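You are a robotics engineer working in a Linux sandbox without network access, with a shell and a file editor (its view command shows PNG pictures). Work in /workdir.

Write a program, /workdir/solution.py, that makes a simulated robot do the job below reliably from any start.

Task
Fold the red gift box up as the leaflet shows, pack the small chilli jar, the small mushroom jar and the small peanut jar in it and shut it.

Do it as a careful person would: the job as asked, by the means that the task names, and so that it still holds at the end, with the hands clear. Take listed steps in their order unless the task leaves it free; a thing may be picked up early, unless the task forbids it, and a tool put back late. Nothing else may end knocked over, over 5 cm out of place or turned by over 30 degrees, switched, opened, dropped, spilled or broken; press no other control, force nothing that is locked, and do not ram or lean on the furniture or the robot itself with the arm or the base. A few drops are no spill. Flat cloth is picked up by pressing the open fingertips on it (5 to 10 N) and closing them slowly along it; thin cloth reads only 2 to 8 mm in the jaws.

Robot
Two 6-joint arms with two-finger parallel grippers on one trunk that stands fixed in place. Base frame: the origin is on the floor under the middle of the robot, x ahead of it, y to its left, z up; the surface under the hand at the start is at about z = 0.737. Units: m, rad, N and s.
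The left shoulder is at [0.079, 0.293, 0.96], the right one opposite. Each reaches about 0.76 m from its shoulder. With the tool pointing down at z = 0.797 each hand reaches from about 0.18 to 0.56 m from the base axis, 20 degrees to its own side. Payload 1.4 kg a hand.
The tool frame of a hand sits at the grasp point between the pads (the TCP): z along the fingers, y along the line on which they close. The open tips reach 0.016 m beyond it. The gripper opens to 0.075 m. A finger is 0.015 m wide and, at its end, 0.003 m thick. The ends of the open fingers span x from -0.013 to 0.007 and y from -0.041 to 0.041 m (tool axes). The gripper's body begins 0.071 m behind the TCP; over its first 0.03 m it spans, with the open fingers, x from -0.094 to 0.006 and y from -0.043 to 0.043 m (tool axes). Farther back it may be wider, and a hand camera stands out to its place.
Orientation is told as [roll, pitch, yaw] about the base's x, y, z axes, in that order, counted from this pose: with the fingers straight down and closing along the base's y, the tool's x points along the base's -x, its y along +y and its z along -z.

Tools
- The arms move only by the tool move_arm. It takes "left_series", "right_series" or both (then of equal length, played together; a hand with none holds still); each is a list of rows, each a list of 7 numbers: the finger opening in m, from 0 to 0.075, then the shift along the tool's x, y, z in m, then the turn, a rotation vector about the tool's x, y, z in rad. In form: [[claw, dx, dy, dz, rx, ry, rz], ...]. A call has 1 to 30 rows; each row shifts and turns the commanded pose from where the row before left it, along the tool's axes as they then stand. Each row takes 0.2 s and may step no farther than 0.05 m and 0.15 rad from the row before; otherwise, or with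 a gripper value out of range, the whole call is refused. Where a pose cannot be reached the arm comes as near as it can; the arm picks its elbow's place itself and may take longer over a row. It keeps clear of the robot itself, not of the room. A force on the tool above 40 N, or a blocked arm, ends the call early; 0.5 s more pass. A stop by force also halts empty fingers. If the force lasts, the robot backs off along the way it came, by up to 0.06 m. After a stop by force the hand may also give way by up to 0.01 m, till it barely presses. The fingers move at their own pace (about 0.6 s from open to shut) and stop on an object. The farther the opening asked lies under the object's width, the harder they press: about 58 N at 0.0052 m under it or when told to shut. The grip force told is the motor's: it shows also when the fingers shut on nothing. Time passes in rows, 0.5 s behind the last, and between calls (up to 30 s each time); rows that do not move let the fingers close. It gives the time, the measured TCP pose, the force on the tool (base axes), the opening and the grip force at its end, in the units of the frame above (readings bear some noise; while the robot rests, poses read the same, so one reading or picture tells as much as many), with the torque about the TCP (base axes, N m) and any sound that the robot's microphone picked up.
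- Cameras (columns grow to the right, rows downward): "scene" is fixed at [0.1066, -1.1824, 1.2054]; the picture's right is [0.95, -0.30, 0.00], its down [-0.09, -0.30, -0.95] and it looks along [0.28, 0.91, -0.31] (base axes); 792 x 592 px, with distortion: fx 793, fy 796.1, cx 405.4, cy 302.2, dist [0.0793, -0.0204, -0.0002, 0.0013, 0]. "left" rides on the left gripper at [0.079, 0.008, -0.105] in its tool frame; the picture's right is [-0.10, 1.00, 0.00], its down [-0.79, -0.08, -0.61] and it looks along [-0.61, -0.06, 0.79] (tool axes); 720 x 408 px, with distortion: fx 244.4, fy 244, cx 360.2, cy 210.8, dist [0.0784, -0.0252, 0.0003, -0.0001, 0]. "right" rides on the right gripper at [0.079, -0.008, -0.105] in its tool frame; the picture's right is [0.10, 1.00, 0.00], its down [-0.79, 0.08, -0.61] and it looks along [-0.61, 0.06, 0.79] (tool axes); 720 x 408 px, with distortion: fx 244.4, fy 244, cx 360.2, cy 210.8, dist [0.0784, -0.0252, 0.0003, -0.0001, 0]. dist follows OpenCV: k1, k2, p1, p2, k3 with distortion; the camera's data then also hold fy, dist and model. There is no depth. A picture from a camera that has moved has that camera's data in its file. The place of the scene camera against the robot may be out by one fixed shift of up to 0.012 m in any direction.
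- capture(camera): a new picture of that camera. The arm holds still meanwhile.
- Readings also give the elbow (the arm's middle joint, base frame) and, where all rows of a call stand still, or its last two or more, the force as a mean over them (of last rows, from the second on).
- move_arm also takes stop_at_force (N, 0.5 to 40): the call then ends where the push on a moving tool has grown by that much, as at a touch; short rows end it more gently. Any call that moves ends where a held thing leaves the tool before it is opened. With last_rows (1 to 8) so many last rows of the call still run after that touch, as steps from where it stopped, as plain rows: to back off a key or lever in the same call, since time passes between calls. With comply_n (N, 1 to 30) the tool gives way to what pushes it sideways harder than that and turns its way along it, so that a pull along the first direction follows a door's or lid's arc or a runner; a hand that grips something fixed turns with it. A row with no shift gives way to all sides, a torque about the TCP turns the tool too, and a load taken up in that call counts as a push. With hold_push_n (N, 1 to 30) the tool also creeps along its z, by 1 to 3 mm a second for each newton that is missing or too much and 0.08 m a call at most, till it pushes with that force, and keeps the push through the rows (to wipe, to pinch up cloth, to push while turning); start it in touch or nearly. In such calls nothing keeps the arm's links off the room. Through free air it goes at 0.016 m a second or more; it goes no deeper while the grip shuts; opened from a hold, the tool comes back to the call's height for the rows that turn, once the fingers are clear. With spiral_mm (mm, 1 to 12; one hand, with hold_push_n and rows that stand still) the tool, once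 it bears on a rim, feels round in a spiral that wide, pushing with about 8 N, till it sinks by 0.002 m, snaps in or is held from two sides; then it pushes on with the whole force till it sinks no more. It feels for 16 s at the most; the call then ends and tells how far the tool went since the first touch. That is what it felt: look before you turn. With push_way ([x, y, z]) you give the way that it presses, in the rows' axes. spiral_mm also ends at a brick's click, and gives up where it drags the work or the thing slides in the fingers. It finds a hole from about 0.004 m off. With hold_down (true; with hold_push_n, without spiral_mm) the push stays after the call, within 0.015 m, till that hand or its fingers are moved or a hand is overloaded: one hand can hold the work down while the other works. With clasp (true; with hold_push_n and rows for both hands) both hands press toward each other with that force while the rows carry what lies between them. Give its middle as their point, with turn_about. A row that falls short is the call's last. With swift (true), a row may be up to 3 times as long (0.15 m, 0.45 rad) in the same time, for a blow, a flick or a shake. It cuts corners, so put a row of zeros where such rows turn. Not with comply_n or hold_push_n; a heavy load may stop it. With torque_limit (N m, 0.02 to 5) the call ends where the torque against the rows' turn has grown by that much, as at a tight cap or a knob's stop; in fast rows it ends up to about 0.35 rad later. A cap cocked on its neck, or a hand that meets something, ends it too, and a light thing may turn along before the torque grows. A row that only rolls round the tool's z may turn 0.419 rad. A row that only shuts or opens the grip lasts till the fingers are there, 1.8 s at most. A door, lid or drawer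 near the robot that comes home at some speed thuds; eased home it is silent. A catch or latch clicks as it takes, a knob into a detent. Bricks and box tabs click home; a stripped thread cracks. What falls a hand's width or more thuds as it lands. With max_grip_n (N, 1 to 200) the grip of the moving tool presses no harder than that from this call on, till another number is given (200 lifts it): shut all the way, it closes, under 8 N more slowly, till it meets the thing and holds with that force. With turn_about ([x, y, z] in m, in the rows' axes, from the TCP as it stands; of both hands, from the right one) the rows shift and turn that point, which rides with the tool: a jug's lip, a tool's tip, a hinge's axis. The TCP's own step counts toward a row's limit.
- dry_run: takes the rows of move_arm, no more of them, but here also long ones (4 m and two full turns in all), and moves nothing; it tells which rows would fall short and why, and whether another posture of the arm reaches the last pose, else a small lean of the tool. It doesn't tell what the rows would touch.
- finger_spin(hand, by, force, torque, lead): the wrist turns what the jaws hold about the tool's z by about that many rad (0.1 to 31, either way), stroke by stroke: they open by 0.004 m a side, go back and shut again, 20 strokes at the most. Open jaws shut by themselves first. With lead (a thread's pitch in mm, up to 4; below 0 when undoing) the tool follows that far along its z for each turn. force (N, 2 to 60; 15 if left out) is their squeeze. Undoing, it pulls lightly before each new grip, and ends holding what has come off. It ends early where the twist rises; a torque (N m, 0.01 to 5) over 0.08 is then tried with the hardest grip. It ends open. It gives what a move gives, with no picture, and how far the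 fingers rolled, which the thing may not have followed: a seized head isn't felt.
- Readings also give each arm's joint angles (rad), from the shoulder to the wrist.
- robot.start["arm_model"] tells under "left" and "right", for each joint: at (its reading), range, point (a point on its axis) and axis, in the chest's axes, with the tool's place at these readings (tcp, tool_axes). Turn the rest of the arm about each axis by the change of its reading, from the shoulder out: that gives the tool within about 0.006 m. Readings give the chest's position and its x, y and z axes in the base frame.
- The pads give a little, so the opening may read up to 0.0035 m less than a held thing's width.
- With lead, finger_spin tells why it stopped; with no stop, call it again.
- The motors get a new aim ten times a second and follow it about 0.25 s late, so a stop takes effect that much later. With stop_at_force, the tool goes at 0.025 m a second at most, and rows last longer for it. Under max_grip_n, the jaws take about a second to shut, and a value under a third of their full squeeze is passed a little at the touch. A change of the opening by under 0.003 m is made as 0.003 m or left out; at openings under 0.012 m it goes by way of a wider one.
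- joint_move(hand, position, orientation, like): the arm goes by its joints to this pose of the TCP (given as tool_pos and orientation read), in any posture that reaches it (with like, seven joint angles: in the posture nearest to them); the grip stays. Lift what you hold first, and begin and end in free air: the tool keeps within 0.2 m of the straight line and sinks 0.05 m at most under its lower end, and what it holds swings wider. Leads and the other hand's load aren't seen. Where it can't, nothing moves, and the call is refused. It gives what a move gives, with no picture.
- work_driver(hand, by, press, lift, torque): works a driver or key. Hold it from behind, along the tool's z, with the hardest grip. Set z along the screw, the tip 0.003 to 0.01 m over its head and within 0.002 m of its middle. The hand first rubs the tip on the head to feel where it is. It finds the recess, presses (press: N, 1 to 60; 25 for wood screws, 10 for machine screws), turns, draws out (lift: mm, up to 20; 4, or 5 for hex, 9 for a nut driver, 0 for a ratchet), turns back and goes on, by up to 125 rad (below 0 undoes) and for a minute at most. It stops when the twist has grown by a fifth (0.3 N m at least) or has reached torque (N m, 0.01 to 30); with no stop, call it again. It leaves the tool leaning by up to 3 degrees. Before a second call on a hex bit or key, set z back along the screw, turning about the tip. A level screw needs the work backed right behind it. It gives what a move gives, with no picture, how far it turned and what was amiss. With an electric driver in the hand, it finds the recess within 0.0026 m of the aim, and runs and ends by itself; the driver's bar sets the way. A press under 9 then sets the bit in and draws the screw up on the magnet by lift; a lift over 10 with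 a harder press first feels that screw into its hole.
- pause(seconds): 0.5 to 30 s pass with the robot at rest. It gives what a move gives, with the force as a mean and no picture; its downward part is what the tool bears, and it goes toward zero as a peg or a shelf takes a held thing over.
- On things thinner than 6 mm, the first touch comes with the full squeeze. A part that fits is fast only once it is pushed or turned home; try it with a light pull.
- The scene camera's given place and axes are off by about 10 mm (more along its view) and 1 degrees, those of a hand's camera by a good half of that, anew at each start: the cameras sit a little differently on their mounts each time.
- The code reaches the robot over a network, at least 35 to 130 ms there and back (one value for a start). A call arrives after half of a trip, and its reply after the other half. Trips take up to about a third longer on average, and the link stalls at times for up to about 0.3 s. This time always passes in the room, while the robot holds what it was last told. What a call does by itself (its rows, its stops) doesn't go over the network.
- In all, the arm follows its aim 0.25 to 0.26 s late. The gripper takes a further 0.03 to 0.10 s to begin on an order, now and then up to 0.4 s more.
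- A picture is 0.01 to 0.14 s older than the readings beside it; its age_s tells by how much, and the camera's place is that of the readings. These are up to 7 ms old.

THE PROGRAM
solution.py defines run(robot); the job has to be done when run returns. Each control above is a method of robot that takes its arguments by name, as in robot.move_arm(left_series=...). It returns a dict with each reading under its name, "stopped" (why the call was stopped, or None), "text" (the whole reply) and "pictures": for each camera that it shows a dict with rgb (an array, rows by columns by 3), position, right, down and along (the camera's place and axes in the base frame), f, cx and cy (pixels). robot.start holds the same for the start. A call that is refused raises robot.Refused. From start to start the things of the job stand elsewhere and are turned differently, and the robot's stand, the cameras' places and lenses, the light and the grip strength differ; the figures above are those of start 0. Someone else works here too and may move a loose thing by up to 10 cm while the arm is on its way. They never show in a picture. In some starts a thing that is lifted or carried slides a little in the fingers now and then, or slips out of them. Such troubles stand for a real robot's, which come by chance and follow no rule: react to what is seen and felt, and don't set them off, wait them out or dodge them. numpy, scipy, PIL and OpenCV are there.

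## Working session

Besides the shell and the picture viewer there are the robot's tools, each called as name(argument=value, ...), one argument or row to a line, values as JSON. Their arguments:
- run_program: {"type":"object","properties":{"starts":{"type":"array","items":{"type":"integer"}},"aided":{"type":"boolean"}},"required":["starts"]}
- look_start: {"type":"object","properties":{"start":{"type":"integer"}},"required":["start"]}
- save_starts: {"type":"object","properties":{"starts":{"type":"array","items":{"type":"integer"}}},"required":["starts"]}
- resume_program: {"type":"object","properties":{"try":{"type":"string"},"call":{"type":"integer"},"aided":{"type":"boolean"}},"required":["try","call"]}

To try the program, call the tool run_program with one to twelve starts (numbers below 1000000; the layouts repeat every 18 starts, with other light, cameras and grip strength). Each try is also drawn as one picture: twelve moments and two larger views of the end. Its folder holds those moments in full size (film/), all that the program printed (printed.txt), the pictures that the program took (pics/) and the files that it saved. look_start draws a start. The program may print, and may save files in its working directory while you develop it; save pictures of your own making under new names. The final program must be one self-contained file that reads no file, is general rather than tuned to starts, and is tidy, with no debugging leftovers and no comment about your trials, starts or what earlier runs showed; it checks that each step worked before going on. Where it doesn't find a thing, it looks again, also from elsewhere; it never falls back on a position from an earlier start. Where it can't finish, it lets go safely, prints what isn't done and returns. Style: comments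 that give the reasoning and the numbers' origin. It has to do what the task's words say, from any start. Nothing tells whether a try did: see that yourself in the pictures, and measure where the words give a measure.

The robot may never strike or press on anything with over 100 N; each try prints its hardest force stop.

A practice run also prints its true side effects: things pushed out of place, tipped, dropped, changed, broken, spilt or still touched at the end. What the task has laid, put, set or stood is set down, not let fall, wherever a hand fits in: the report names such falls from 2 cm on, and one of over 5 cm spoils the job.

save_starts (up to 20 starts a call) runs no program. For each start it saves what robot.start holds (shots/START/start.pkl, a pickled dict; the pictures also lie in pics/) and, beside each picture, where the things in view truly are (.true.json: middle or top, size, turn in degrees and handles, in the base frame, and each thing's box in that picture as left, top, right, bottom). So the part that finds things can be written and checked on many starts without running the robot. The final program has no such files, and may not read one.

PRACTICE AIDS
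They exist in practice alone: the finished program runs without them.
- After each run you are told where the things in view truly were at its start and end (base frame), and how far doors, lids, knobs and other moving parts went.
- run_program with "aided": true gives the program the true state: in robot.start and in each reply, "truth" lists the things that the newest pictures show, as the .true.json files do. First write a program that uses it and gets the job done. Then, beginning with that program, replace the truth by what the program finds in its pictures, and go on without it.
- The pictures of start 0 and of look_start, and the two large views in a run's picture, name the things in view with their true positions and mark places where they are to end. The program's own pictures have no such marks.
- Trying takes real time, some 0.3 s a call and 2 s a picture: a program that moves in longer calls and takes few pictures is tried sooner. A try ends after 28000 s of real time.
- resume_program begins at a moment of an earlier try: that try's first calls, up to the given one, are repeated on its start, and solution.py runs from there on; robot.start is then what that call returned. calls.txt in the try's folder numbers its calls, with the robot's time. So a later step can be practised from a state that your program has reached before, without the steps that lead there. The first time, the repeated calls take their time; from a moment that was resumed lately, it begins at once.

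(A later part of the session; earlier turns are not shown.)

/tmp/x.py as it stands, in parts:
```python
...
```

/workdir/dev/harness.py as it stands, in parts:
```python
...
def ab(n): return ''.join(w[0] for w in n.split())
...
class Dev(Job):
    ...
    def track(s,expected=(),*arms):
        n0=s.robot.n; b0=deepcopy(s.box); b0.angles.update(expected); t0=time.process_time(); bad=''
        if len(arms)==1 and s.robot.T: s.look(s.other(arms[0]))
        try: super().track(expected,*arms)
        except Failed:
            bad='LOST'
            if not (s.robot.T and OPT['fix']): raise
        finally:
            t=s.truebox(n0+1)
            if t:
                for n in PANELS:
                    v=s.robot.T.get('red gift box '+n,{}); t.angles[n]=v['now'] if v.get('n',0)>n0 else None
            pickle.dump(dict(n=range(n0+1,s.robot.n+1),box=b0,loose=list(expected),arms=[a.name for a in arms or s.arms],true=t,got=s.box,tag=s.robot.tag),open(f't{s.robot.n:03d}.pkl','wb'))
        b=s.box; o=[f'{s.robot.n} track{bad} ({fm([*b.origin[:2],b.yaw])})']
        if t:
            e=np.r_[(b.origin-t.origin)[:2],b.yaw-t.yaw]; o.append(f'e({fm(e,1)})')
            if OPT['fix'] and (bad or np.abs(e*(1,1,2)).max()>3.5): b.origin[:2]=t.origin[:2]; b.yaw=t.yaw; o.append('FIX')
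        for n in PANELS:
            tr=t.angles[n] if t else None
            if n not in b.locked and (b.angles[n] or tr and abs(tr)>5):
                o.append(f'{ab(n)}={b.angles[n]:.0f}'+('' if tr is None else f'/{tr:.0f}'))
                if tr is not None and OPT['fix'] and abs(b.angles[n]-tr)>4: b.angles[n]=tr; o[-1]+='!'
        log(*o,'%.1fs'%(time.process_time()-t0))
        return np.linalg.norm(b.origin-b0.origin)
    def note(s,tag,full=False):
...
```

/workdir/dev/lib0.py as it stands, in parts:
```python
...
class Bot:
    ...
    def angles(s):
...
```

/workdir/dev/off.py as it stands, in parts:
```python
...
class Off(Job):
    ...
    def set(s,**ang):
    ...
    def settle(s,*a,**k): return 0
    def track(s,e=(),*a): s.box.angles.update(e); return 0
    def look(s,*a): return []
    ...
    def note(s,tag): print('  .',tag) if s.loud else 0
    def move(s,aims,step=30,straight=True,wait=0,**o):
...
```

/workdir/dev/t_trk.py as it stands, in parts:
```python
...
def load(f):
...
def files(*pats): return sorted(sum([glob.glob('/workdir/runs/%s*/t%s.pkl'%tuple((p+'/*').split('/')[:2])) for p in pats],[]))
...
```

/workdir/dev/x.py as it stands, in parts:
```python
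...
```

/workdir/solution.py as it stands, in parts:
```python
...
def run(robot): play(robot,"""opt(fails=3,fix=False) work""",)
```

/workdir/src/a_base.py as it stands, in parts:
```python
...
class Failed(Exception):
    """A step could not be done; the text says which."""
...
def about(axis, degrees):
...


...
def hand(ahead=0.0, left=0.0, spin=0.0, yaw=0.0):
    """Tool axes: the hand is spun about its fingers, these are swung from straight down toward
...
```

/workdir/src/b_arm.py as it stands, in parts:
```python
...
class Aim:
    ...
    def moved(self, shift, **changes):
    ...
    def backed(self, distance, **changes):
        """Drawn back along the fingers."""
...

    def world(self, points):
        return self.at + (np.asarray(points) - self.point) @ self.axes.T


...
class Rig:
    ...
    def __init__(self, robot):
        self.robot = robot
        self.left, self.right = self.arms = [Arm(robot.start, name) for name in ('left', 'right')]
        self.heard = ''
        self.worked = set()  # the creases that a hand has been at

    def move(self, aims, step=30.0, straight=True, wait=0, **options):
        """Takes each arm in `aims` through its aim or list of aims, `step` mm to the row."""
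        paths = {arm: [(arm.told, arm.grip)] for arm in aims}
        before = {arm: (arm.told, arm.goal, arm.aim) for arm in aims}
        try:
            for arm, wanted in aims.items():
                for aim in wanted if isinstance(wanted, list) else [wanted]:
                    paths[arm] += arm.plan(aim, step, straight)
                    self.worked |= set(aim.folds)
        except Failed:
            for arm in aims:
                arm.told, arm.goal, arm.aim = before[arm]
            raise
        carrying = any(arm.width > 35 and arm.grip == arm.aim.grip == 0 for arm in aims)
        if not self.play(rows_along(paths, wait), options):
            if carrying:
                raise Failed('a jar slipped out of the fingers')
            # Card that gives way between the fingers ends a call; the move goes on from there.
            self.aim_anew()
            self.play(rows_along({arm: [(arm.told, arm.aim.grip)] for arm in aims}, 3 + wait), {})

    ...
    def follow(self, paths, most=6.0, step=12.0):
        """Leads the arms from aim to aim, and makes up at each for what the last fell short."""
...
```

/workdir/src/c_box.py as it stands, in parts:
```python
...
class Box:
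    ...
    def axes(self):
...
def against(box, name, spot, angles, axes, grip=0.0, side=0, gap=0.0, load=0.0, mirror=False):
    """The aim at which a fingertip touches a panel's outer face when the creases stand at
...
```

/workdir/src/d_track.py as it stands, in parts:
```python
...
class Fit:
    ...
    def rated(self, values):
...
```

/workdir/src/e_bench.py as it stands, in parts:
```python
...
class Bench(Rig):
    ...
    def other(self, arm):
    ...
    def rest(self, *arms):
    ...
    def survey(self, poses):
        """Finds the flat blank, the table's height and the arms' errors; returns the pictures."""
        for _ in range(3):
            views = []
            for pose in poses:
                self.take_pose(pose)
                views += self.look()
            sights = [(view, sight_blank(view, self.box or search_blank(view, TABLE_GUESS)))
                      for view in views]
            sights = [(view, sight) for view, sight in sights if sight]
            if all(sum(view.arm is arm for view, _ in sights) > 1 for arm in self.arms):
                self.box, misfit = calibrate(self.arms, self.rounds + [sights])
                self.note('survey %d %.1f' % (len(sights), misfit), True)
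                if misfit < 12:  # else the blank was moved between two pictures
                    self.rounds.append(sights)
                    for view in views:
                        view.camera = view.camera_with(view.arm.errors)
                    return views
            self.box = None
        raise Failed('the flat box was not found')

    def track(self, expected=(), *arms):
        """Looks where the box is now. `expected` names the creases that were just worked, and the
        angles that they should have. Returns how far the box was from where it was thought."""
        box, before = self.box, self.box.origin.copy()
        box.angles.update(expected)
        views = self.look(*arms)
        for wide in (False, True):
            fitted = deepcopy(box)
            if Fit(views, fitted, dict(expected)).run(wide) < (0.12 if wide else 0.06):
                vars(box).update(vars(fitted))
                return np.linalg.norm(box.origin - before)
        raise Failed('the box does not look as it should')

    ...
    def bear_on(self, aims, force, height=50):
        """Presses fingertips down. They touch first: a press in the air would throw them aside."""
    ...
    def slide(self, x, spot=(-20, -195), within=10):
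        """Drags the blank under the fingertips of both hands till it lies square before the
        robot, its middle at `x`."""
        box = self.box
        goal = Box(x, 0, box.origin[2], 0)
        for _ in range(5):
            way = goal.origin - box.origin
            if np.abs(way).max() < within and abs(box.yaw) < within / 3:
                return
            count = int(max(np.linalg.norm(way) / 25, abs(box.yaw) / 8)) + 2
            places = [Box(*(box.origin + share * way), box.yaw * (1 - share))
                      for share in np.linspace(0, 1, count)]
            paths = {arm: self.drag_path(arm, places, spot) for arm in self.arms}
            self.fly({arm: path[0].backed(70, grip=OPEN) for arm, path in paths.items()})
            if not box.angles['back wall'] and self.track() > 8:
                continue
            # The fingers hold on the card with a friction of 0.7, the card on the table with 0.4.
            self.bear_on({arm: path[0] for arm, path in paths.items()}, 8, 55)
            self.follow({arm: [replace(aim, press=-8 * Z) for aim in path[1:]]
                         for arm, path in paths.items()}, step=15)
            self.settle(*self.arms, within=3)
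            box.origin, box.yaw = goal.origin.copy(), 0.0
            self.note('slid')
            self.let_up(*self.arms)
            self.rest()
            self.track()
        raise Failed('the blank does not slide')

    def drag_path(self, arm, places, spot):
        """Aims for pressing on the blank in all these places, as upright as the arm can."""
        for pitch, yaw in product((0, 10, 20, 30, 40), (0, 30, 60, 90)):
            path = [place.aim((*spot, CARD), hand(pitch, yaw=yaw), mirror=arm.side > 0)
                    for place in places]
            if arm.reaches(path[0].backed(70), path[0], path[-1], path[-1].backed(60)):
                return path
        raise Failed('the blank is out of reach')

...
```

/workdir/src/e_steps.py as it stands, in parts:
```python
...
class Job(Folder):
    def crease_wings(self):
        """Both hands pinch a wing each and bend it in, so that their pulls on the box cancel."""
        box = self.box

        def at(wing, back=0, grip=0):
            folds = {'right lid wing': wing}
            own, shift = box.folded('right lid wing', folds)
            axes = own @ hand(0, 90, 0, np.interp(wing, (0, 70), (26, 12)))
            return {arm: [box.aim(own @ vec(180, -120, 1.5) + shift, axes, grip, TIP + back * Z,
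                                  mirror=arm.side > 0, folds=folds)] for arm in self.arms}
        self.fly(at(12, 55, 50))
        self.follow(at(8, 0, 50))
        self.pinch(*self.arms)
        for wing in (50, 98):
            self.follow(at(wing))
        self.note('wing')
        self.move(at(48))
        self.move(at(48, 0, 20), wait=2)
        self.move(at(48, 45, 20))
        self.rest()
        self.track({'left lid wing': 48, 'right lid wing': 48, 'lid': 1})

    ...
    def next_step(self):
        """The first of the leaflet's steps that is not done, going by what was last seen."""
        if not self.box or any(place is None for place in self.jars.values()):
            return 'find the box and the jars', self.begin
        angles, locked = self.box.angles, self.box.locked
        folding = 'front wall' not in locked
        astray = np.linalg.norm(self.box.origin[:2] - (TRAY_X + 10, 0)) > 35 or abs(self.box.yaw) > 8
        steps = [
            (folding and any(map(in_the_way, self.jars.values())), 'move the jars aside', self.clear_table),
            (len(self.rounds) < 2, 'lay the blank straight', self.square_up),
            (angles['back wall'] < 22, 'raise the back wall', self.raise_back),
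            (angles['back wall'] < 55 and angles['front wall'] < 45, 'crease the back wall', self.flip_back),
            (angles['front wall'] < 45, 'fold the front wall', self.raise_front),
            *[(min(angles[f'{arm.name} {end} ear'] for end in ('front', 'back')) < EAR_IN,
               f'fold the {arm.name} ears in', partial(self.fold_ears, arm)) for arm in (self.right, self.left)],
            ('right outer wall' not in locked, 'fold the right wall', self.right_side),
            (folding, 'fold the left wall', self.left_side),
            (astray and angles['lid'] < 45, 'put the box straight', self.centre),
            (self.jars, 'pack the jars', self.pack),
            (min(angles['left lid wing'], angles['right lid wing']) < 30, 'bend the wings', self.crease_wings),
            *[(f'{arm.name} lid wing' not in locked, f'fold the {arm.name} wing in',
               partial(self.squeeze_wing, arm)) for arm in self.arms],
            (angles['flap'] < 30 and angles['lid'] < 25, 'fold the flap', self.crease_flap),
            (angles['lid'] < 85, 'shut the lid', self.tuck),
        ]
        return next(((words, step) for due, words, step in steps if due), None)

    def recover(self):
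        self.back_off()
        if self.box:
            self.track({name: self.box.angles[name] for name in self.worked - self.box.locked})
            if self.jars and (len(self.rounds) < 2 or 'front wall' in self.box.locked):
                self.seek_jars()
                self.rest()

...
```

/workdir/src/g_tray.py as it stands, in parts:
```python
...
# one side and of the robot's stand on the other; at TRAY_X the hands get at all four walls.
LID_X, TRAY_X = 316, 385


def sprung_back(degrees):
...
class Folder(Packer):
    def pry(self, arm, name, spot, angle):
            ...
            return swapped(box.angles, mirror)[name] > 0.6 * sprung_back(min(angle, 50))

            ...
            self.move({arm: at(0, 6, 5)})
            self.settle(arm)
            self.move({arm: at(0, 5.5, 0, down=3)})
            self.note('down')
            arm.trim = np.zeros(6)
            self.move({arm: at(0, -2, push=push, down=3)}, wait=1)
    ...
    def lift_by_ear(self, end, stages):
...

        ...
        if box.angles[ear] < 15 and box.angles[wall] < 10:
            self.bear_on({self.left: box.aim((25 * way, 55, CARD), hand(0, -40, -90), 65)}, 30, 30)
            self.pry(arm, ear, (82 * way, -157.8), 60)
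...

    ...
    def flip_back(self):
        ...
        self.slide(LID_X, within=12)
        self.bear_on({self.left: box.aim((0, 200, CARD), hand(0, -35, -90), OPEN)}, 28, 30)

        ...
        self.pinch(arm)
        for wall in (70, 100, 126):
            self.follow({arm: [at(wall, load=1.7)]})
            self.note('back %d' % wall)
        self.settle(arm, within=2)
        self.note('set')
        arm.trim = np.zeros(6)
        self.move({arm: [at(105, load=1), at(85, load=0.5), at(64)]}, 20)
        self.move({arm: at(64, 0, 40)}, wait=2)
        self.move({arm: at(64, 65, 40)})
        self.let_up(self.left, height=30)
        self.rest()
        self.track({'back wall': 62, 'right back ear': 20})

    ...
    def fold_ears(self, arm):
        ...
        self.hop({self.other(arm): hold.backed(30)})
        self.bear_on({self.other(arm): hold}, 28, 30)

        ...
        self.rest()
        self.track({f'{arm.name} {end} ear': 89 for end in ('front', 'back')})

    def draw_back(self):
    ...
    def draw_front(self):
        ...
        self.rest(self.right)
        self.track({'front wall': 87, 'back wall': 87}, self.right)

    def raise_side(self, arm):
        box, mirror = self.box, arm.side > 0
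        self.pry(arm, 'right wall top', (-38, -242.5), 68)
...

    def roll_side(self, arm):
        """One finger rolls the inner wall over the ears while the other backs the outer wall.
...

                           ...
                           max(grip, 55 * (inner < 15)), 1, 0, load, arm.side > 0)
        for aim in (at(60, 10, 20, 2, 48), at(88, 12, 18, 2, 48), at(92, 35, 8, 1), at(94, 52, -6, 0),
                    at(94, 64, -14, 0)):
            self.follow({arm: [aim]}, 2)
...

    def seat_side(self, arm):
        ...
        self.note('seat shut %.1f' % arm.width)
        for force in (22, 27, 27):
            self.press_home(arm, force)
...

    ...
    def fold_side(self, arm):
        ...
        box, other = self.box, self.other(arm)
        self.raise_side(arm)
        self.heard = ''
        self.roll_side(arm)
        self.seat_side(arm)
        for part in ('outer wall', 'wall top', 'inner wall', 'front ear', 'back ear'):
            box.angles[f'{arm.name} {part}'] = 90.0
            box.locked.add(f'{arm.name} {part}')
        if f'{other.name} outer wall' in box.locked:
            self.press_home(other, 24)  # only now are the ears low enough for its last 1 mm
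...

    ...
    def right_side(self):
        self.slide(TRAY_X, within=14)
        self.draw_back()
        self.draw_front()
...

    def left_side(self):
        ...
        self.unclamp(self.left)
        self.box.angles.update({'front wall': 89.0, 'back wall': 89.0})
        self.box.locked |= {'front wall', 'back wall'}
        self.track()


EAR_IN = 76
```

```bash
cd /workdir
cat src/d_track.py; cat dev/t_trk.py
```

```text
from d_see import *
# ------------------------------------------------------------------------------------------
# Seeing the half-folded box: its model is drawn into the pictures and changed till it fits
# ------------------------------------------------------------------------------------------

SHAPES = [FLOOR] + [panel.corners for panel in PANELS.values()]
SHEETS = [np.c_[shape, np.full(len(shape), CARD / 2)] for shape in SHAPES]
STARTS = np.cumsum([0] + [len(shape) for shape in SHAPES])
EDGE, FIRM, FLAT, THIN = 4, 3, 0.2, 0.03


def solid(box):
    """The corners of the floor and of all panels in the room, and each one's normal."""
    frames = box.frames().values()
    corners = np.vstack([sheet @ axes.T + shift for sheet, (axes, shift) in zip(SHEETS, frames)])
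    return box.world(corners), np.array([axes[:, 2] for axes, _ in frames]) @ box.axes.T


def in_front(shape, depth=10):
    """The part of a polygon, given in a camera's axes, that lies before that camera."""
    if shape[:, 2].min() > depth:
        return shape
    kept = []
    for a, b in zip(shape, np.roll(shape, -1, 0)):
        if a[2] > depth:
            kept.append(a)
        if (a[2] > depth) != (b[2] > depth):
            kept.append(a + (b - a) * (depth - a[2]) / (b[2] - a[2]))
    return np.array(kept)


class Evidence:
    """What a picture says about where card and its edges are."""

    def __init__(self, view):
        self.view = view
        lens = np.array([[view.focal[0], 0, view.middle[0]], [0, view.focal[1], view.middle[1]], Z])
        red, green, blue = cv2.split(cv2.undistort(view.colours, lens, np.array(view.distortion)))
        rich = (red - np.minimum(green, blue)) / (red + 0.08)  # also on the lid's yellow print
        # 1 on card, -1 on the table, 0 on the robot, which is dark and may hide either.
        card = np.clip((rich - 0.42) / 0.12, -1, 1)
        self.card = card * np.clip(red / 0.1 - np.where(card > 0, 1, 3.5), 0, 1).astype(np.float32)
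        slopes = np.hypot(*[[cv2.filter2D(image, -1, kernel, anchor=(1, 1))
                             for kernel in (np.outer((1, 2, 1), (-1, 1)) / 4, np.outer((-1, 1), (1, 2, 1)) / 4)]
                            for image in (np.log(red + 0.15), rich)])
        size = np.hypot(*slopes)
        # An edge counts in full from 3 % a pixel on; one that the picture lacks counts against.
        sharp = slopes * size / (cv2.dilate(size, np.ones((5, 5))) ** 2 + THIN ** 2)
        self.edges = (sharp - FLAT) * cv2.dilate(np.maximum(self.card, 0), np.ones((5, 5)))

    def draw(self, corners, normals, labels):
        centre, axes = self.view.camera
        levels = (corners[STARTS[:-1]] * normals).sum(1)
        facing = np.sign(normals @ centre - levels)
        own = (corners + np.repeat(normals * facing[:, None], np.diff(STARTS), 0) * CARD / 2 - centre) @ axes
        # A panel can hide another only if it stands out before that one's plane, and that one
        # reaches behind its own.
        heights = (corners @ normals.T - levels) * facing
        hides = ((np.maximum.reduceat(heights, STARTS[:-1]) > 1)
                 & (np.minimum.reduceat(heights, STARTS[:-1]) < -1).T)
        image, left = np.zeros(self.card.shape, np.uint8), np.ones(len(SHAPES))
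        for _ in SHAPES:
            i = np.argmin(hides @ left - 99 * left)
            left[i] = 0
            shape = in_front(own[STARTS[i]:STARTS[i + 1]])
            if len(shape):
                pixels = shape[:, :2] / shape[:, 2:] * self.view.focal + self.view.middle
                cv2.fillPoly(image, [np.round(pixels * 16).astype(np.int32)], labels[i], shift=4)
        return image

    def support(self, image):
        """In pixels: the drawing is to lie on card, and its lines on edges."""
        x, y, wide, high = cv2.boundingRect(image)
        part = slice(max(y - 1, 0), y + high + 2), slice(max(x - 1, 0), x + wide + 2)
        image, card, across, down = (layer[part] for layer in (image, self.card, *self.edges))

        def total(values, where):
            return cv2.mean(values, where.view(np.uint8))[0] * np.count_nonzero(where)
        lines = total(across[:, 1:], image[:, 1:] != image[:, :-1]) + total(down[1:], image[1:] != image[:-1])
        return total(card, image > 0) + EDGE * lines

    def rim_votes(self, image):
        """For the pixels 3 or 4 inside and outside the drawing's outline: 1 if right, -1 if wrong."""
        core, inner, outer, halo = (change(image, np.ones((size, size))) > 0 for change, size in (
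            (cv2.erode, 9), (cv2.erode, 5), (cv2.dilate, 5), (cv2.dilate, 9)))
        return np.r_[self.card[inner & ~core], -self.card[halo & ~outer]]


class Fit:
    """Moves a box and bends its creases till it fits the pictures. The creases in `loose` are
    tried at all angles, those that are folded near theirs."""

    def __init__(self, views, box, loose):
        self.pictures, self.box = [Evidence(view) for view in views], box
        self.names = [name for name in PANELS if (name in loose or box.angles[name]) and name not in box.locked]
        labels = {None: 1}  # panels that lie in one plane are drawn as one
        for name, panel in PANELS.items():
            labels[name] = len(labels) + 1 if name in self.names or name in box.locked else labels[panel.parent]
        self.labels = list(labels.values())
        self.expected = np.r_[box.origin[:2], box.yaw, [box.angles[name] for name in self.names]]
        self.loose = [3 + i for i, name in enumerate(self.names) if name in loose]
        self.firmness = np.r_[0, 0, 0, [15 if name in loose else 50 * FIRM for name in self.names]]

    def shape(self, values):
        self.box.origin[:2], self.box.yaw = values[:2], values[2]
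        self.box.angles.update(zip(self.names, values[3:]))
        return solid(self.box)

    def drawings(self, values):
        shape = self.shape(values)
        return [(picture, picture.draw(*shape, self.labels)) for picture in self.pictures]

    def rated(self, values):
        # What the pictures leave open stays as it was expected.
        support = sum(picture.support(image) for picture, image in self.drawings(values))
        return support - self.firmness @ np.log1p((values - self.expected) ** 2 / 50), list(values)

    def moves(self, values):
        """Changes worth a pixel each: of one value alone, and with the later ones making up for it."""
        def pixels(values):
            corners = self.shape(values)[0]
            return np.ravel([picture.view.project(corners)[0] for picture in self.pictures])
        alone = np.eye(len(values))
        slopes = np.array([pixels(values + change) for change in alone]) - pixels(values)
        moves = np.vstack([alone, np.linalg.cholesky(np.linalg.inv(slopes @ slopes.T + alone)).T])
        return moves / np.maximum(np.abs(moves @ slopes).max(1, keepdims=True), 0.4)

    def climb(self, best, sizes, count=None):
        """Takes the first `count` moves, in steps of these sizes, for as long as the fit gains."""
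        moves = self.moves(best[1])[:count]
        for size in sizes:
            before = -np.inf
            while best[0] > before + 10:
                before = best[0]
                for move in moves * size:
                    best = max(best, self.rated(best[1] + move), self.rated(best[1] - move))
        return best

    def sweep(self, best):
        for i in self.loose:
            best = max(best, *(self.rated(np.r_[best[1][:i], angle, best[1][i + 1:]]) for angle in range(-8, 97, 4)))
        return self.climb(best, (6, 3, 1.5))

    def run(self, wide=False):
        """With `wide` the box is sought all round. Returns the share of its outline that is wrong."""
        starts = [self.rated(self.expected)]
        if wide:
            places = product(range(-125, 126, 25), range(-125, 126, 25), range(-36, 37, 12))
            starts += sorted(self.rated(self.expected + np.r_[place, [0] * len(self.names)]) for place in places)[-3:]
        best = max([self.climb(starts[0], (3, 1.5))] + [self.sweep(self.climb(start, (12, 4), 3)) for start in starts])
        best = self.climb(self.sweep(best), (1, 0.5))
        votes = np.concatenate([picture.rim_votes(image) for picture, image in self.drawings(best[1])])
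        return ((votes < -0.5).sum() + 20) / ((np.abs(votes) > 0.5).sum() + 20)


# ------------------------------------------------------------------------------------------
# Seeing the jars
# ------------------------------------------------------------------------------------------

JAR_RADIUS, JAR_HEIGHT = 23.0, 39.0
LID_COLOURS = {  # of the colours that View has set off against the table's
    'chilli': lambda r, g, b: (r - g > 0.4 * r) & (r > 0.4),
    'mushroom': lambda r, g, b: g - r > 0.04 * g + 0.01,
    'peanut': lambda r, g, b: (g - b > 0.25 * g + 0.03) & (g > 0.68 * r) & (r > 0.6),
}


def ground(low, high, z, cell):
    xs, ys = np.arange(low[0], high[0], cell), np.arange(low[1], high[1], cell)
    return np.stack(np.broadcast_arrays(xs[:, None], ys[None], z), -1)


# Half rings round a jar: radius, height, 1 if on the camera's side, and what the lid's colour
# counts there. The lamps' glare can whiten the top of the lid, but not its skirt.
JAR_RINGS = [(20, 32, 1, 0.7), (19, 39, -1, 0.3), (27, 18, 1, -0.6), (27, 39, -1, -0.6)]


def find_jar(views, name, table, low=(120, -760), high=(860, 620), least=0.48):
    """The middle of the foot of the jar whose lid fits best in all pictures, or None. A jar
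    scores 0.6 to 0.9, a corner of the red blank up to 0.4."""
    cell = 3.0
    offsets = ground((-33, -33), (34, 34), 0, cell)[..., :2]
    low, high, total, weights = np.subtract(low, 33), np.add(high, 33), 0, 0
    for view in views:
        score, seen = 0, 1
        for radius, height, side, worth in JAR_RINGS:
            points = ground(low, high, table + height, cell)
            pixels, within = view.project(points)
            colours = cv2.remap(view.colours, pixels.astype(np.float32), None, cv2.INTER_LINEAR)
            lid = LID_COLOURS[name](*cv2.split(colours)) & within
            masks = np.dstack([lid, lid | within & (colours.max(-1) > 0.35)]).astype(np.float32)
            ring = np.clip(1.6 - np.abs(np.linalg.norm(offsets, axis=-1) - radius) / 2.5, 0, 1)
            kernels = np.dstack([unit(offsets), np.ones(ring.shape)]) * (ring / ring.sum())[..., None]
            toward = side * unit((view.camera[0] - points) * (1, 1, 0)) + Z
            means = sum(cv2.filter2D(masks, -1, kernels[..., i]) * toward[..., i, None] for i in range(3))
            score, seen = score + worth * means[..., 0], seen * means[..., 1]
        weight = seen * (300 / np.linalg.norm(points - view.camera[0], axis=-1)) ** 2
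        total, weights = total + weight * score, weights + weight
    score, points = (total / (weights + 0.1))[11:-11, 11:-11], points[11:-11, 11:-11]
    find_jar.score = score
    if score.max() < least:
        return None
    top = points[np.unravel_index(score.argmax(), score.shape)]
    share = np.maximum(score - score.max() + 0.1, 0) * (np.linalg.norm(points - top, axis=-1) < 20)
    return vec(*(points * share[..., None]).sum((0, 1))[:2] / share.sum(), table)


def is_bare(views, place):
    """Whether some picture shows nothing but plain table for 40 mm round a place."""
    points = ground(place - 40, place + 41, place[2], 4.0)
    for view in views:
        pixels, within = view.project(points)
        colours = cv2.remap(view.colours, pixels.astype(np.float32), None, cv2.INTER_LINEAR)
        steps = [np.abs(np.diff(np.log(colours.mean(-1) + 0.01), axis=i)).max() for i in (0, 1)]
        if within.all() and colours.min() > 0.5 and np.ptp(colours, axis=-1).max() < 0.2 and max(steps) < 0.08:
            return True
    return False
import sys,glob; sys.path.insert(0,'/workdir/dev')
from harness import *
def load(f):
    d=pickle.load(open(f,'rb')); run=f.rsplit('/',1)[0]; d['all']=[]
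    for n in d['n']:
        c=pickle.load(open(glob.glob(f'{run}/c{n:03d}_*')[0],'rb')); v=View(c['pic'],c['arm']); d['all'].append(v)
    d['views']=[v for v in d['all'] if v.arm.name in d['arms']]; d['name']=f.split('/')[-2].replace('_start','_')+'/'+f.split('/')[-1][1:-4]
    return d
def overlay(v,box,col=(255,255,0),im=None,z=1):
    im=cv2.resize(v.rgb[...,::-1],None,fx=z,fy=z,interpolation=cv2.INTER_CUBIC) if im is None else im
    for (A,sh),shape in zip(box.frames().values(),SHAPES):
        c=np.vstack([shape,shape[:1]]); e=np.vstack([np.linspace(a,b,8) for a,b in zip(c[:-1],c[1:])]); p,w=v.project(box.world(np.c_[e,np.full(len(e),1.5)]@A.T+sh))
        if w.sum()>1: cv2.polylines(im,[np.round(((p[w]+.5)*z-.5)*16).astype(np.int32)],False,col,1,cv2.LINE_AA,4)
    return im
def fit_box(v,b,l,wide=False): return Fit(v,b,l).run(wide)
def files(*pats): return sorted(sum([glob.glob('/workdir/runs/%s*/t%s.pkl'%tuple((p+'/*').split('/')[:2])) for p in pats],[]))
if __name__=='__main__':
    ims=[]
    for f in files(*sys.argv[2:]):
        d=load(f); ims+=[overlay(v,d[sys.argv[1]]) if sys.argv[1]!='raw' else v.rgb[...,::-1] for v in d['views']]
    common.sheet(ims,'/workdir/out/a.png',cols=2)
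```

```bash
cd /workdir; grep -n -B4 -A6 "##.*move_arm" runs/085_start27/log.txt | cut -c1-170 | head -40; echo; cat runs/085_start28/log.txt | cut -c1-170 | tail -22
```

```text
19-97 survey 10 1.7 Le(5,0,-3)F(-1,-0,-0) Re(3,4,-2)F(-0,-2,2)
20-gauge [-2.4  0.6  0.9] -0.0
21-97 == raise the back wall t=189/108
22-104 down Le(-2,-0,1)F(0,-0,-31) Re(-1,-2,-0)F(0,-0,-2)
23:    ## 105 move_arm 121.6 stopped in row 2 (left hand): the force on the tool passed its limit at 40 N (the readings are from after the 
24-105 fail a move ended early: stopped in row 2 (left hand): the force on the tool passed its limit at 40 N (the readings are from after the stop); the commanded raise_b
25-114 track (299,1,-1) e(-1.8,0.2,0.1) rbe=-2/0 0.6s
26-114 == raise the back wall t=224/132
27-124 down Le(-2,-3,2)F(0,1,-29) Re(-0,-0,-0)F(-0,0,-3)
28-125 push Re(-1,-3,0)F(0,6,-2)
29-126 pry 7 Re(1,-0,-1)F(-0,5,1) rbe=6
--
120-364 roll 58.0 57.7 Re(2,-1,1)F(0,-0,-3) rfe=89 rbe=91 row=88 rwt=72 riw=32
121-365 roll 49.7 49.9 Re(7,1,6)F(0,-0,-3) rwt=67 riw=59
122-366 roll 41.7 42.1 Re(7,3,6)F(-1,-0,-2) rwt=62 riw=81
123-367 roll 39.0 31.6 Re(8,2,7)F(-1,-0,-4) row=90 rwt=57 riw=105
124:    ## 368 move_arm 491.7 stopped in row 7 (right hand): the held thing left the tool; the commanded pose is now the measured one
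125-371 roll 17.9 Re(11,7,13)F(0,-0,-6) rwt=50 riw=122 box(2,3,0,1,1)
126-372 seat shut 12.1 Re(-2,3,5)F(4,0,-6) rwt=53
127-373 seat 11.3 Re(-4,5,3)F(4,-0,-26) rwt=56
128-374 seat open Re(-3,4,4)F(3,-0,-26) rwt=59 riw=115
129-376 seat 8.2 Re(-3,3,3)F(4,1,-32) rwt=61 riw=118
130-377 seat open Re(-3,5,2)F(4,-0,-32) rwt=66 riw=110

15 survey 10 2.2 Le(-20,10,-1)F(0,0,0) Re(-12,-9,-1)F(0,0,0)
gauge [-16.4   6.8   3.5] 0.7
jars c(651,387)e(1,2) m(521,452)e(1,3) p(455,-253)e(-1,-1)
15 == move the jars aside t=38/12
18 jar seen [ 4.  -1.2  0. ] Re(-0,-1,1)F(0,0,-0)
21 jar 44.8 Re(1,-0,0)F(0,0,-1)
26 jar down Re(1,-0,1)F(0,0,-3)
29 == lay the blank straight t=67/40
33 fail the box does not look as it should square_up:158 slide:121 track:61 track:71 Le(0,2,2)F(0,-0,-0) Re(-0,-1,-0)F(0,0,1)
42 track (448,124,-30) e(-0.5,0.3,0.2) 0.4s
jars c(646,385)e(-4,0) m(521,453)e(1,3) p(538,-336)e(-3,-1)
49 == lay the blank straight t=106/69
53 fail the box does not look as it should square_up:158 slide:121 track:61 track:71 Le(0,-1,2)F(0,0,0) Re(-1,-0,2)F(0,0,-1)
62 track (448,124,-30) e(-0.7,-0.1,0.2) 0.3s
jars c(645,383)e(-6,-1) m(520,451)e(1,1) p(538,-336)e(-3,-1)
69 == lay the blank straight t=144/96
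73 fail the box does not look as it should square_up:158 slide:121 track:61 track:71 Le(1,2,2)F(-0,-0,-1) Re(-0,-2,1)F(0,1,0)
82 track (448,124,-30) e(-0.5,-0.2,-0.0) 0.4s
jars c(647,384)e(-4,0) m(520,451)e(0,2) p(537,-336)e(-4,-1)
89 == lay the blank straight t=183/122
93 fail the box does not look as it should square_up:158 slide:121 track:61 track:71 Le(-1,-0,-2)F(0,0,2) Re(-1,1,1)F(0,-0,-1)
stopped before fails 94 195
```

```bash
cd /workdir; python3 dev/t_trk.py box 085_start28/033; cat > dev/t_1.py <<'E'
import sys; sys.path.insert(0,'/workdir/dev')
from t_trk import *
for f in files(*sys.argv[1:]):
    d=load(f)
    for wide in (0,1):
        b=deepcopy(d['box']); r=Fit(d['views'],b,d['loose']).run(wide)
        print(d['name'],wide,round(r,3),b.origin-d['box'].origin,round(b.yaw-d['box'].yaw,1),{ab(n):round(a) for n,a in b.angles.items() if a})
E
python3 dev/t_1.py 085_start28/033
```

```text
085_28/033 0 0.206 [2.1 2.6 0. ] -0.5 {}
085_28/033 1 0.205 [13.   5.6  0. ] -2.6 {}
```

View /workdir/out/a.png

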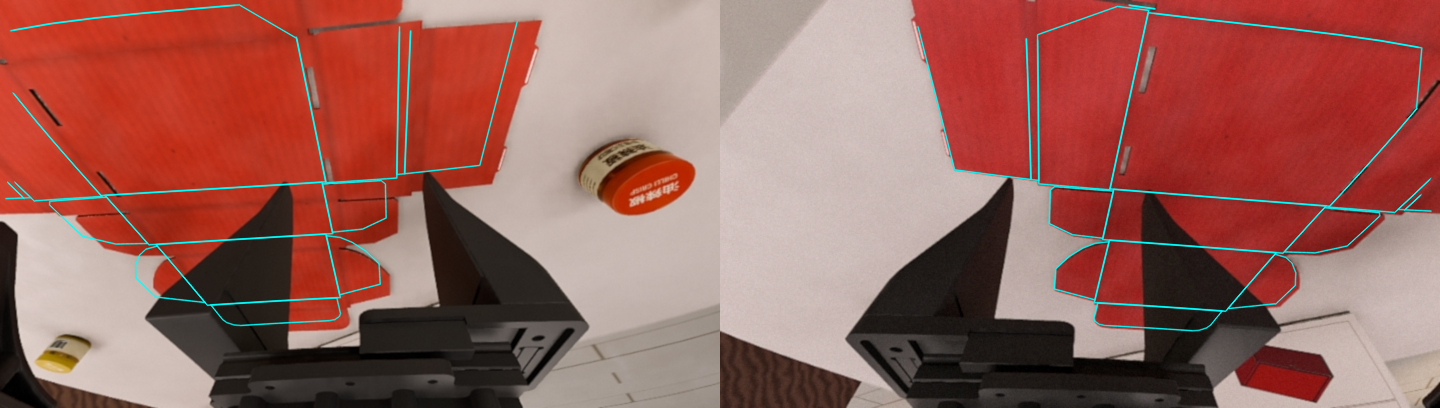

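```bash
cd /workdir; for r in runs/08[0-5]_start*; do grep -A2 " backed " $r/log.txt | grep -E "backed|track" | sed "s|^|${r#runs/} |" | cut -c1-130; done
```

```text
080_start0 342 backed Le(0,0,2)F(-2,-0,-8)
080_start0 348 track (364,2,-1) e(0.1,1.5,-0.5) fw=90/86 bw=85/84 lfe=91/90 lbe=99/90! rfe=75 rbe=83/88! 0.3s
080_start2 320 backed Le(2,-0,2)F(-3,0,-6) lfe=85
080_start2 326 track (362,4,-2) e(0.3,1.1,-0.1) fw=94/89! bw=85/85 lfe=90/91 lbe=106/91! rfe=90 rbe=82/88! 0.3s
081_start10 394 backed Le(-0,-1,3)F(-1,1,-7) lfe=86
081_start10 400 track (361,1,-2) e(0.5,0.3,-0.7) fw=87/86 bw=85/84 lfe=88/90 lbe=83/90! rfe=88 rbe=90/88 0.6s
081_start3 363 backed Le(1,-0,2)F(-1,0,-6) lfe=85
081_start3 369 track (362,7,-0) e(0.7,1.8,-0.6) fw=86/86 bw=85/85 lfe=89/90 lbe=91/90 rfe=89 rbe=89/88 0.6s
085_start19 325 backed Le(3,-1,2)F(-4,1,-4)
085_start19 331 track (387,-0,-1) e(1.5,0.8,-0.4) fw=87/89 bw=87/80 l=0/12 lfe=91/90 lbe=93/90 rfe=88 rbe=88/87 0.6s
085_start27 337 backed Le(-0,-2,3)F(-1,1,-8)
085_start27 343 track (390,2,-0) e(1.6,0.3,-0.2) fw=88/87 bw=87/80 l=0/10 lfe=87/90 lbe=91/90 rfe=89 rbe=86/88 0.7s
085_start29 318 backed Le(1,-1,3)F(-2,1,-6)
085_start29 324 track (387,5,-0) e(0.3,0.8,0.3) fw=90/88 bw=86/79 l=0/11 lfe=83/90 lbe=87/90 rfe=91 rbe=94/89 0.7s
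085_start34 333 backed Le(0,-2,3)F(-2,1,-7)
085_start34 339 track (390,4,-1) e(1.3,0.9,-0.3) fw=89/88 bw=87/80 l=0/10 lfe=89/91 lbe=95/90 rfe=82 rbe=85/88 0.6s
085_start35 314 backed Le(2,-1,2)F(-3,1,-6)
085_start35 320 track (394,2,-1) e(0.6,-0.2,-0.7) fw=91/88 bw=89/82 l=0/10 lfe=92/90 lbe=97/90 rfe=83 rbe=95/87 0.7sgrep: runs/082_start1/log.txt: No such file or directory
```

```bash
cd /workdir; cat > /tmp/e.py <<'E'
import sys; sys.path.insert(0,'dev'); from ed import sub
sub('b_arm',"self.worked = set()  # the creases that a hand has been at","self.bent = Counter()  # how far each crease has been bent at the most")
sub('b_arm',"self.worked |= set(aim.folds)","self.bent |= Counter(aim.folds)")
sub('e_steps',"self.track({name: self.box.angles[name] for name in self.worked - self.box.locked})",
 "self.track({name: max(sprung_back(most), 0) for name, most in self.bent.items()\n                        if name not in self.box.locked})")
# the fit starts both from what is expected and from what was last seen
sub('d_track','''        self.expected = np.r_[box.origin[:2], box.yaw, [box.angles[name] for name in self.names]]
''','''        self.before, self.expected = (np.r_[box.origin[:2], box.yaw, [angles[name] for name in self.names]]
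                                      for angles in (box.angles, {**box.angles, **loose}))
''')
sub('d_track','''        if wide:
            places''','''        if np.abs(self.before - self.expected).max() > 20:
            starts.append(self.rated(self.before))
        if wide:
            places''')
sub('e_bench','''        box.angles.update(expected)
        views = self.look(*arms)''','''        views = self.look(*arms)''')
sub('e_bench','''            if not box.angles['back wall'] and self.track() > 8:
                continue
''','''            if not box.angles['back wall'] and not any(map(self.shows_in_place, self.look())):
                self.rest()
                self.track()
                continue
''')
sub('e_bench','''    def drag_path(''','''    def shows_in_place(self, view):
        seen = deepcopy(self.box)
        return Fit([view], seen, {}).run() < 0.1 and np.linalg.norm(seen.origin - self.box.origin) < 20

    def drag_path(''')
sub('e_bench',''' Returns how far the box was from where it was thought."""
        box, before = self.box, self.box.origin.copy()''','''"""
        box = self.box''')
sub('e_bench','''                return np.linalg.norm(box.origin - before)''','''                return''')
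sub('g_tray',"hand(0, -40, -90), 65)}, 30, 30)","hand(0, -40, -90), 65)}, HOLD, 30)")
sub('g_tray',"hand(0, -35, -90), OPEN)}, 28, 30)","hand(0, -35, -90), OPEN)}, HOLD, 30)")
sub('g_tray',"self.bear_on({self.other(arm): hold}, 28, 30)","self.bear_on({self.other(arm): hold}, HOLD, 30)")
sub('g_tray',"LID_X, TRAY_X = 316, 385\n","LID_X, TRAY_X = 316, 385\nHOLD = 24  # N on the blank; with the joints' friction, more would trip the robot's 40 N stop\n")
sub('g_tray','''        for wall in (70, 100, 126):
            self.follow({arm: [at(wall, load=1.7)]})
            self.note('back %d' % wall)
        self.settle(arm, within=2)
        self.note('set')
        arm.trim = np.zeros(6)
        self.move({arm: [at(105, load=1), at(85, load=0.5), at(64)]}, 20)
        self.move({arm: at(64, 0, 40)}, wait=2)
        self.move({arm: at(64, 65, 40)})''','''        for wall in (65, 90, 110):  # beyond that the bent ear jams on the side wall
            self.follow({arm: [at(wall, load=1.7)]}, 2)
            self.note('back %d' % wall)
        self.settle(arm, within=3, most=2, tries=2)
        self.note('set')
        arm.trim = np.zeros(6)
        self.move({arm: [at(95, load=1), at(75, load=0.5), at(55)]}, 20)
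        self.move({arm: at(55, 0, 40)}, wait=2)
        self.move({arm: at(55, 65, 40)})''')
sub('g_tray',"self.track({'back wall': 62, 'right back ear': 20})","self.track({'back wall': 54, 'lid': 2})")
sub('e_steps',"angles['back wall'] < 55 and","angles['back wall'] < 45 and")
sub('g_tray','''        self.track({f'{arm.name} {end} ear': 89 for end in ('front', 'back')})
''','''        ears = {f'{arm.name} {end} ear': 89.0 for end in ('front', 'back')}
        self.track(ears)
        if all(box.angles[ear] > EAR_IN for ear in ears):
            box.lock(ears)
''')
sub('g_tray','''

EAR_IN = 76''','')
sub('g_tray',"HOLD = 24","EAR_IN = 78  # an ear that springs back farther than this blocks its side wall\nHOLD = 24")
sub('c_box','''    def world(self, points):
        return self.origin + np.asarray(points, float) @ self.axes.T
''','''    def lock(self, angles):
        self.angles.update(angles)
        self.locked |= set(angles)

    def world(self, points):
        return self.origin + np.asarray(points, float) @ self.axes.T
''')
sub('e_steps','''            *[(min(angles[f'{arm.name} {end} ear'] for end in ('front', 'back')) < EAR_IN,
               f'fold the {arm.name} ears in', partial(self.fold_ears, arm)) for arm in (self.right, self.left)],
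''','''            ('right back ear' not in locked, 'fold the right ears in', partial(self.fold_ears, self.right)),
            ('left back ear' not in locked, 'fold the left ears in', partial(self.fold_ears, self.left)),
''')
sub('g_tray','''        for part in ('outer wall', 'wall top', 'inner wall', 'front ear', 'back ear'):
            box.angles[f'{arm.name} {part}'] = 90.0
            box.locked.add(f'{arm.name} {part}')
''','''        box.lock({f'{arm.name} {part}': 90.0 for part in ('outer wall', 'wall top', 'inner wall')})
''')
sub('g_tray','''        self.box.angles.update({'front wall': 89.0, 'back wall': 89.0})
        self.box.locked |= {'front wall', 'back wall'}
''','''        self.box.lock({'front wall': 89.0, 'back wall': 89.0})
''')
sub('g_tray','''        self.settle(arm)
        self.note('drawn')
        self.track({'back wall': 87}, self.left)
''','''        for _ in range(3):
            self.settle(arm)
            self.note('drawn')
            self.track({'back wall': 87}, self.left)
            if abs(box.angles['back wall'] - 87) < 2:
                return
            self.move({arm: arm.aim.moved(at(87).at - at(np.clip(box.angles['back wall'], 75, 92)).at)}, 5)
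        raise Failed('the back wall does not stand upright')
''')
sub('g_tray','''        self.track({'front wall': 87, 'back wall': 87}, self.right)
''','''        self.track({'front wall': 87, 'back wall': 87}, self.right)
        if min(box.angles['front wall'], box.angles['back wall']) < 83:
            raise Failed('the walls slipped back')
''')
sub('g_tray','''    def roll_side(self, arm):''','''    def raise_side_again(self, arm):
        """Takes a side wall that has sprung open into the open hand and stands it up."""
        now = self.box.angles[arm.name + ' outer wall']

        def at(outer, gap=0):
            return against(self.box, 'right outer wall', (5, -152), {'right outer wall': outer},
                           about(X, np.interp(outer, (45, 90), (52, 24))) @ hand(outer * 0.4), OPEN, -1,
                           gap, 0 if gap else 1.5, arm.side > 0)
        self.fly({arm: at(now, 12).backed(50)})
        self.follow({arm: [at(now, 12), at((now + 88) / 2), at(88)]}, 3)
        self.note('raise')

    def roll_side(self, arm, first):''')
sub('g_tray','''        for aim in (at(60, 10, 20, 2, 48), at(88, 12, 18, 2, 48), at(92, 35, 8, 1), at(94, 52, -6, 0),
                    at(94, 64, -14, 0)):''','''        for aim in [at(60, 10, 20, 2, 48)] * first + [at(88, 12, 18, 2, 48), at(92, 35, 8, 1),
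                                                     at(94, 52, -6, 0), at(94, 64, -14, 0)]:''')
sub('g_tray','''        self.raise_side(arm)
        self.heard = ''
        self.roll_side(arm)''','''        first = box.angles[arm.name + ' outer wall'] < 25
        (self.raise_side if first else self.raise_side_again)(arm)
        self.heard = ''
        self.roll_side(arm, first)''')
sub('g_tray','''        self.slide(TRAY_X, within=14)
''','''        if self.box.angles['right wall top'] < 10:
            self.slide(TRAY_X, within=14)
''')
sub('g_tray',"for force in (22, 27, 27):","for force in (20, 24, 24):")
E
python3 /tmp/e.py; sed -i 's/        return np.linalg.norm(b.origin-b0.origin)//' dev/harness.py; sed -i "s/b0=deepcopy(s.box); b0.angles.update(expected); t0/b0=deepcopy(s.box); t0/; s/loose=list(expected)/loose=dict(expected)/" dev/harness.py; cat chk.sh; cat dev/off.py
```

```text
#!/bin/bash
python3 /workdir/dev/off.py "$@" | sed -E 's/ [LR]:[lr](fe|be|ow|wt|iw)\/f[-+0-9]*=-?[0-9]+//g' | grep -E '=|FAIL'
"""offline path check: off('steps',X,**angles)"""
from chk import *
import chk,traceback,x
from e_steps import *
_G2={n:g[(np.round(g[:,0]-g[:,0].min())%6==0)&(np.round(g[:,1]-g[:,1].min())%6==0)] for n,g in chk._G.items()}
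for n,p in PANELS.items():
    c=np.vstack([p.corners,p.corners[:1]]); e=np.vstack([np.linspace(a,b,int(np.linalg.norm(a-b)/3)+2) for a,b in zip(c[:-1],c[1:])]); _G2[n]=np.vstack([_G2[n],np.c_[e,np.full(len(e),1.5)]])
def leaf(P): return 640-0.15*np.abs(P[:,1])+0.3*(P[:,2]-740)-P[:,0]
LOW=[]; STEP=['']
class Off(Job):
    near=-1.0; far=5; loud=False
    def __init__(s,X,ang):
        s.left,s.right=s.arms=[Arm(chk._st,'left'),Arm(chk._st,'right')]; s.box=Box(X,0,740,0); s.heard=''; s.doubted=np.zeros(3); s.worked=set(); s.rounds=[0,0]; s.flat_x=X; s.overview=[]; s.jars={n:vec(*p,740) for n,p in dict(chilli=(612,275),mushroom=(612,188),peanut=(385,-405)).items()}
        import f_jars; f_jars.find_jar=lambda v,n,*a:s.jars[n]; f_jars.is_bare=lambda v,p:p[1]<s.edge; s.edge=300
        s.set(**ang); s.quiet=True; s.rest(); s.quiet=False
    def set(s,**ang):
        for k,v in ang.items():
            for n in PANELS:
                if ab(n)==k or (n.split()[0] in('left','right') and ab(n)[1:]==k and k not in('fw','bw')): s.box.angles[n]=v
    def settle(s,*a,**k): return 0
    def track(s,e=(),*a): s.box.angles.update(e); return 0
    def look(s,*a): return []
    def check_hold(s,a): a.width=45
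    def pinch(s,*arms): s.move({arm: replace(arm.aim, grip=0) for arm in arms})
    def seat_side(s,a): s.set(**{a.name[0]+k:90 for k in('ow','wt','iw')}); s.heard='click'; super().seat_side(a)
    def snap(s,*a,**k): pass
    def sync(s): pass
    def note(s,tag): print('  .',tag) if s.loud else 0
    def move(s,aims,step=30,straight=True,wait=0,**o):
        P={}
        for arm,w in aims.items():
            P[arm]=[]
            for aim in w if isinstance(w,list) else [w]:
                b=arm.aim; arm.trim=np.zeros(6); arm.told=arm.goal; st=arm.stretch; arm.stretch=lambda f:np.zeros(6)
                try: path=arm.plan(aim,8 if straight else 20,straight)
                finally: del arm.stretch
                lead=arm.stretch(aim.load+(0 if aim.press is None else aim.press)); rest=s.box.angles
                for n,v in b.folds.items(): rest[n]=max(rest[n],.57*(v-14))
                for i,(q,g) in enumerate(path):
                    k=(i+1)/len(path); P[arm].append((q,g,q+k*lead,{n:(1-k)*b.folds.get(n,rest[n])+k*aim.folds.get(n,rest[n]) for n in {*b.folds,*aim.folds}}))
                arm.q=arm.motors=arm.goal; arm.grip=arm.width=aim.grip
        if s.quiet: return
        W={}
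        def put(k,d,lim):
            if d<lim and d<W.get(k[0],(99,))[0]: W[k[0]]=d,k[1]
        N=max(map(len,P.values()))
        for i in range(N):
            now={a:P[a][min(int(i*len(P[a])/N+.999),len(P[a])-1)] if a in P else (a.goal,a.grip,a.goal+a.stretch(a.aim.load+(0 if a.aim.press is None else a.aim.press)),a.aim.folds) for a in s.arms}
            ang={}; [ang.update({n:max(v,s.box.angles[n]-3) if 'wall' in n and 'inner' not in n or 'ear' in n else v for n,v in v[3].items()}) for v in now.values()]; C=[];K=[]
            Ws={n:s.box.world(_G2[n]@Q.T+sh) for n in PANELS for Q,sh in [s.box.folded(n,ang)]}
            put(('LEAF','flap'),leaf(Ws['flap']).min(),15)
            for arm,(q,g,qc,_) in now.items():
                h=arm.name[0].upper(); Pt,r,t=cloud(arm,q,g); LOW.append((STEP[0],np.c_[Pt,r][Pt[:,2]-r<740+52])); C.append((Pt,r,t)); K.append(cloud(arm,qc,g)); p,A=arm.pose(q)[:2]
                m=np.degrees(np.minimum(np.minimum(q,qc)-arm.limits[0],arm.limits[1]-np.maximum(q,qc))); put((h+':J',m.argmin()+1),m.min(),3)
                for PP in (Pt,K[-1][0]):
                    d=np.stack([PP[:,0]-150,np.maximum(PP[:,2]-895,780-PP[:,2])],1); d=np.linalg.norm(np.maximum(d,0),axis=1)+np.minimum(d.max(1),0)-r; put((h+':plat',t[d.argmin()]),d.min(),25)
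                d=np.where(Pt[:,2]<1040,leaf(Pt)-r,99); put((h+':LEAF',t[d.argmin()]),d.min(),15)
                d=np.where(t=='tip',99,Pt[:,2]-r-740); put((h+':table',t[d.argmin()]),d.min(),2)
                for n,Wn in Ws.items():
                    if np.linalg.norm(Wn.mean(0)-p)>330: continue
                    T=(Wn-p)@A; d,k=sdf(T,g); j=d.argmin(); d,k=d[j],k[j]
                    if k=='fin': k='f%s%.0f'%('+-'[int(T[j,1]<0)] if g>5 else '',16-T[j,2])
                    big=r>0; dd=np.linalg.norm(Pt[big][:,None]-Wn[::3],axis=2).min(1)-r[big]
                    if dd.min()<d: d,k=dd.min(),t[big][dd.argmin()]
                    if g<1 and k[0]=='f' and abs(T[j,1])<2.5 and abs(s.box.axes@s.box.folded(n,ang)[0][:,2]@A[:,1])>.99: continue
                    put((h+':'+ab(n),k),d-1.5,s.near if k[0]=='f' and k[1]!='o' and (arm.aim.load.any() and n in arm.aim.folds or arm.aim.press is not None) else s.far)
            for nm,((Pa,r,t),(Q,u,v)) in (('arms',C),('cmd',K)):
                d=np.linalg.norm(Pa[::2,None]-Q[::2],axis=2)-r[::2,None]-u[::2]; a,b=np.unravel_index(d.argmin(),d.shape); put((nm,t[2*a]+'/'+v[2*b]),d.min(),45 if r[2*a]+u[2*b]>0 else 25)
        fr=[f for f in traceback.extract_stack() if f.filename.endswith(('steps.py','x.py')) or '/src/f_' in f.filename or '/src/g_' in f.filename or f.name in('slide','off','<module>')][-1]
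        old=getattr(s,'old',{}); s.old={k:round(v[0]) for k,v in W.items()}; W={k:v for k,v in W.items() if old.get(k)!=round(v[0])}
        if W: print(f'{fr.name}:{fr.lineno}',{ab(n):round(v) for a in aims for n,v in a.aim.folds.items()} or '',*[f'{k}/{w}={d:.0f}' for k,(d,w) in W.items()])
def clear(box,arm,aim,skip=()):
    """smallest margin of one pose, and what sets it"""
    q,e=arm.solve(aim)
    if e>1: return -99,'reach'
    Pt,r,t=cloud(arm,q,aim.grip); p,A=arm.pose(q)[:2]; m=np.degrees(np.minimum(q-arm.limits[0],arm.limits[1]-q)); o=[(m.min()*2,'J%d'%(m.argmin()+1))]
    d=np.stack([Pt[:,0]-150,np.maximum(Pt[:,2]-895,780-Pt[:,2])],1); d=np.linalg.norm(np.maximum(d,0),axis=1)+np.minimum(d.max(1),0)-r; o.append((d.min()-15,'pl'))
    o.append(((leaf(Pt)-r).min(),'LF')); d=np.where(t=='tip',99,Pt[:,2]-r-740); o.append((d.min(),'T'+t[d.argmin()][:2]))
    for n in PANELS:
        if ab(n) in skip: continue
        Q,sh=box.folded(n,aim.folds); Wn=box.world(_G2[n]@Q.T+sh); d,k=sdf((Wn-p)@A,aim.grip); big=r>0
        o.append((min(d.min(),(np.linalg.norm(Pt[big][:,None]-Wn[::3],axis=2).min(1)-r[big]).min())-1.5,ab(n)))
    return min(o)
def apart(aL,aR):
    (Pa,r,t),(Q,u,v)=[cloud(a,a.solve(m)[0],m.grip) for a,m in((L,aL),(R,aR))]
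    return (np.linalg.norm(Pa[::2,None]-Q[::2],axis=2)-r[::2,None]-u[::2]).min()
def off(steps,X=410,loud=False,far=5,**ang):
    Off.far=far
    j=Off(X,ang); j.loud=loud
    for st in steps.split():
        j.quiet=st[0]=='_'; st=st.lstrip('_'); STEP[0]=st
        try: eval('x.'+st+'(j)' if st[0]=='x' else 'j.'+st+('' if '(' in st else '()'),{'j':j,**globals(),'L':j.left,'R':j.right})
        except Failed as e: print('FAILED',st,e,[f.lineno for f in traceback.extract_tb(e.__traceback__) if 'src' in f.filename]); break
    return j
if __name__=='__main__': off(sys.argv[1],**eval('dict(%s)'%','.join(sys.argv[2:])))
```

```bash
cd /workdir; sed -i 's/s.worked=set()/s.bent=Counter()/; s/    def look(s,\*a): return \[\]/    def look(s,*a): return [0]\n    def shows_in_place(s,v): return True/' dev/off.py; ./chk.sh "draw_back" X=385 fw=76 bw=52 fe=89 be=89 row=51 rwt=35 riw=68 far=4; echo; ./chk.sh "raise_side_again(R) set(row=90) roll_side(R,False)" X=385 fw=87 bw=87 fe=89 be=89 row=51 rwt=35 riw=68 far=4; echo;  ./chk.sh "flip_back" X=316 bw=33 rbe=28 far=4
```

```text
(no output)
```

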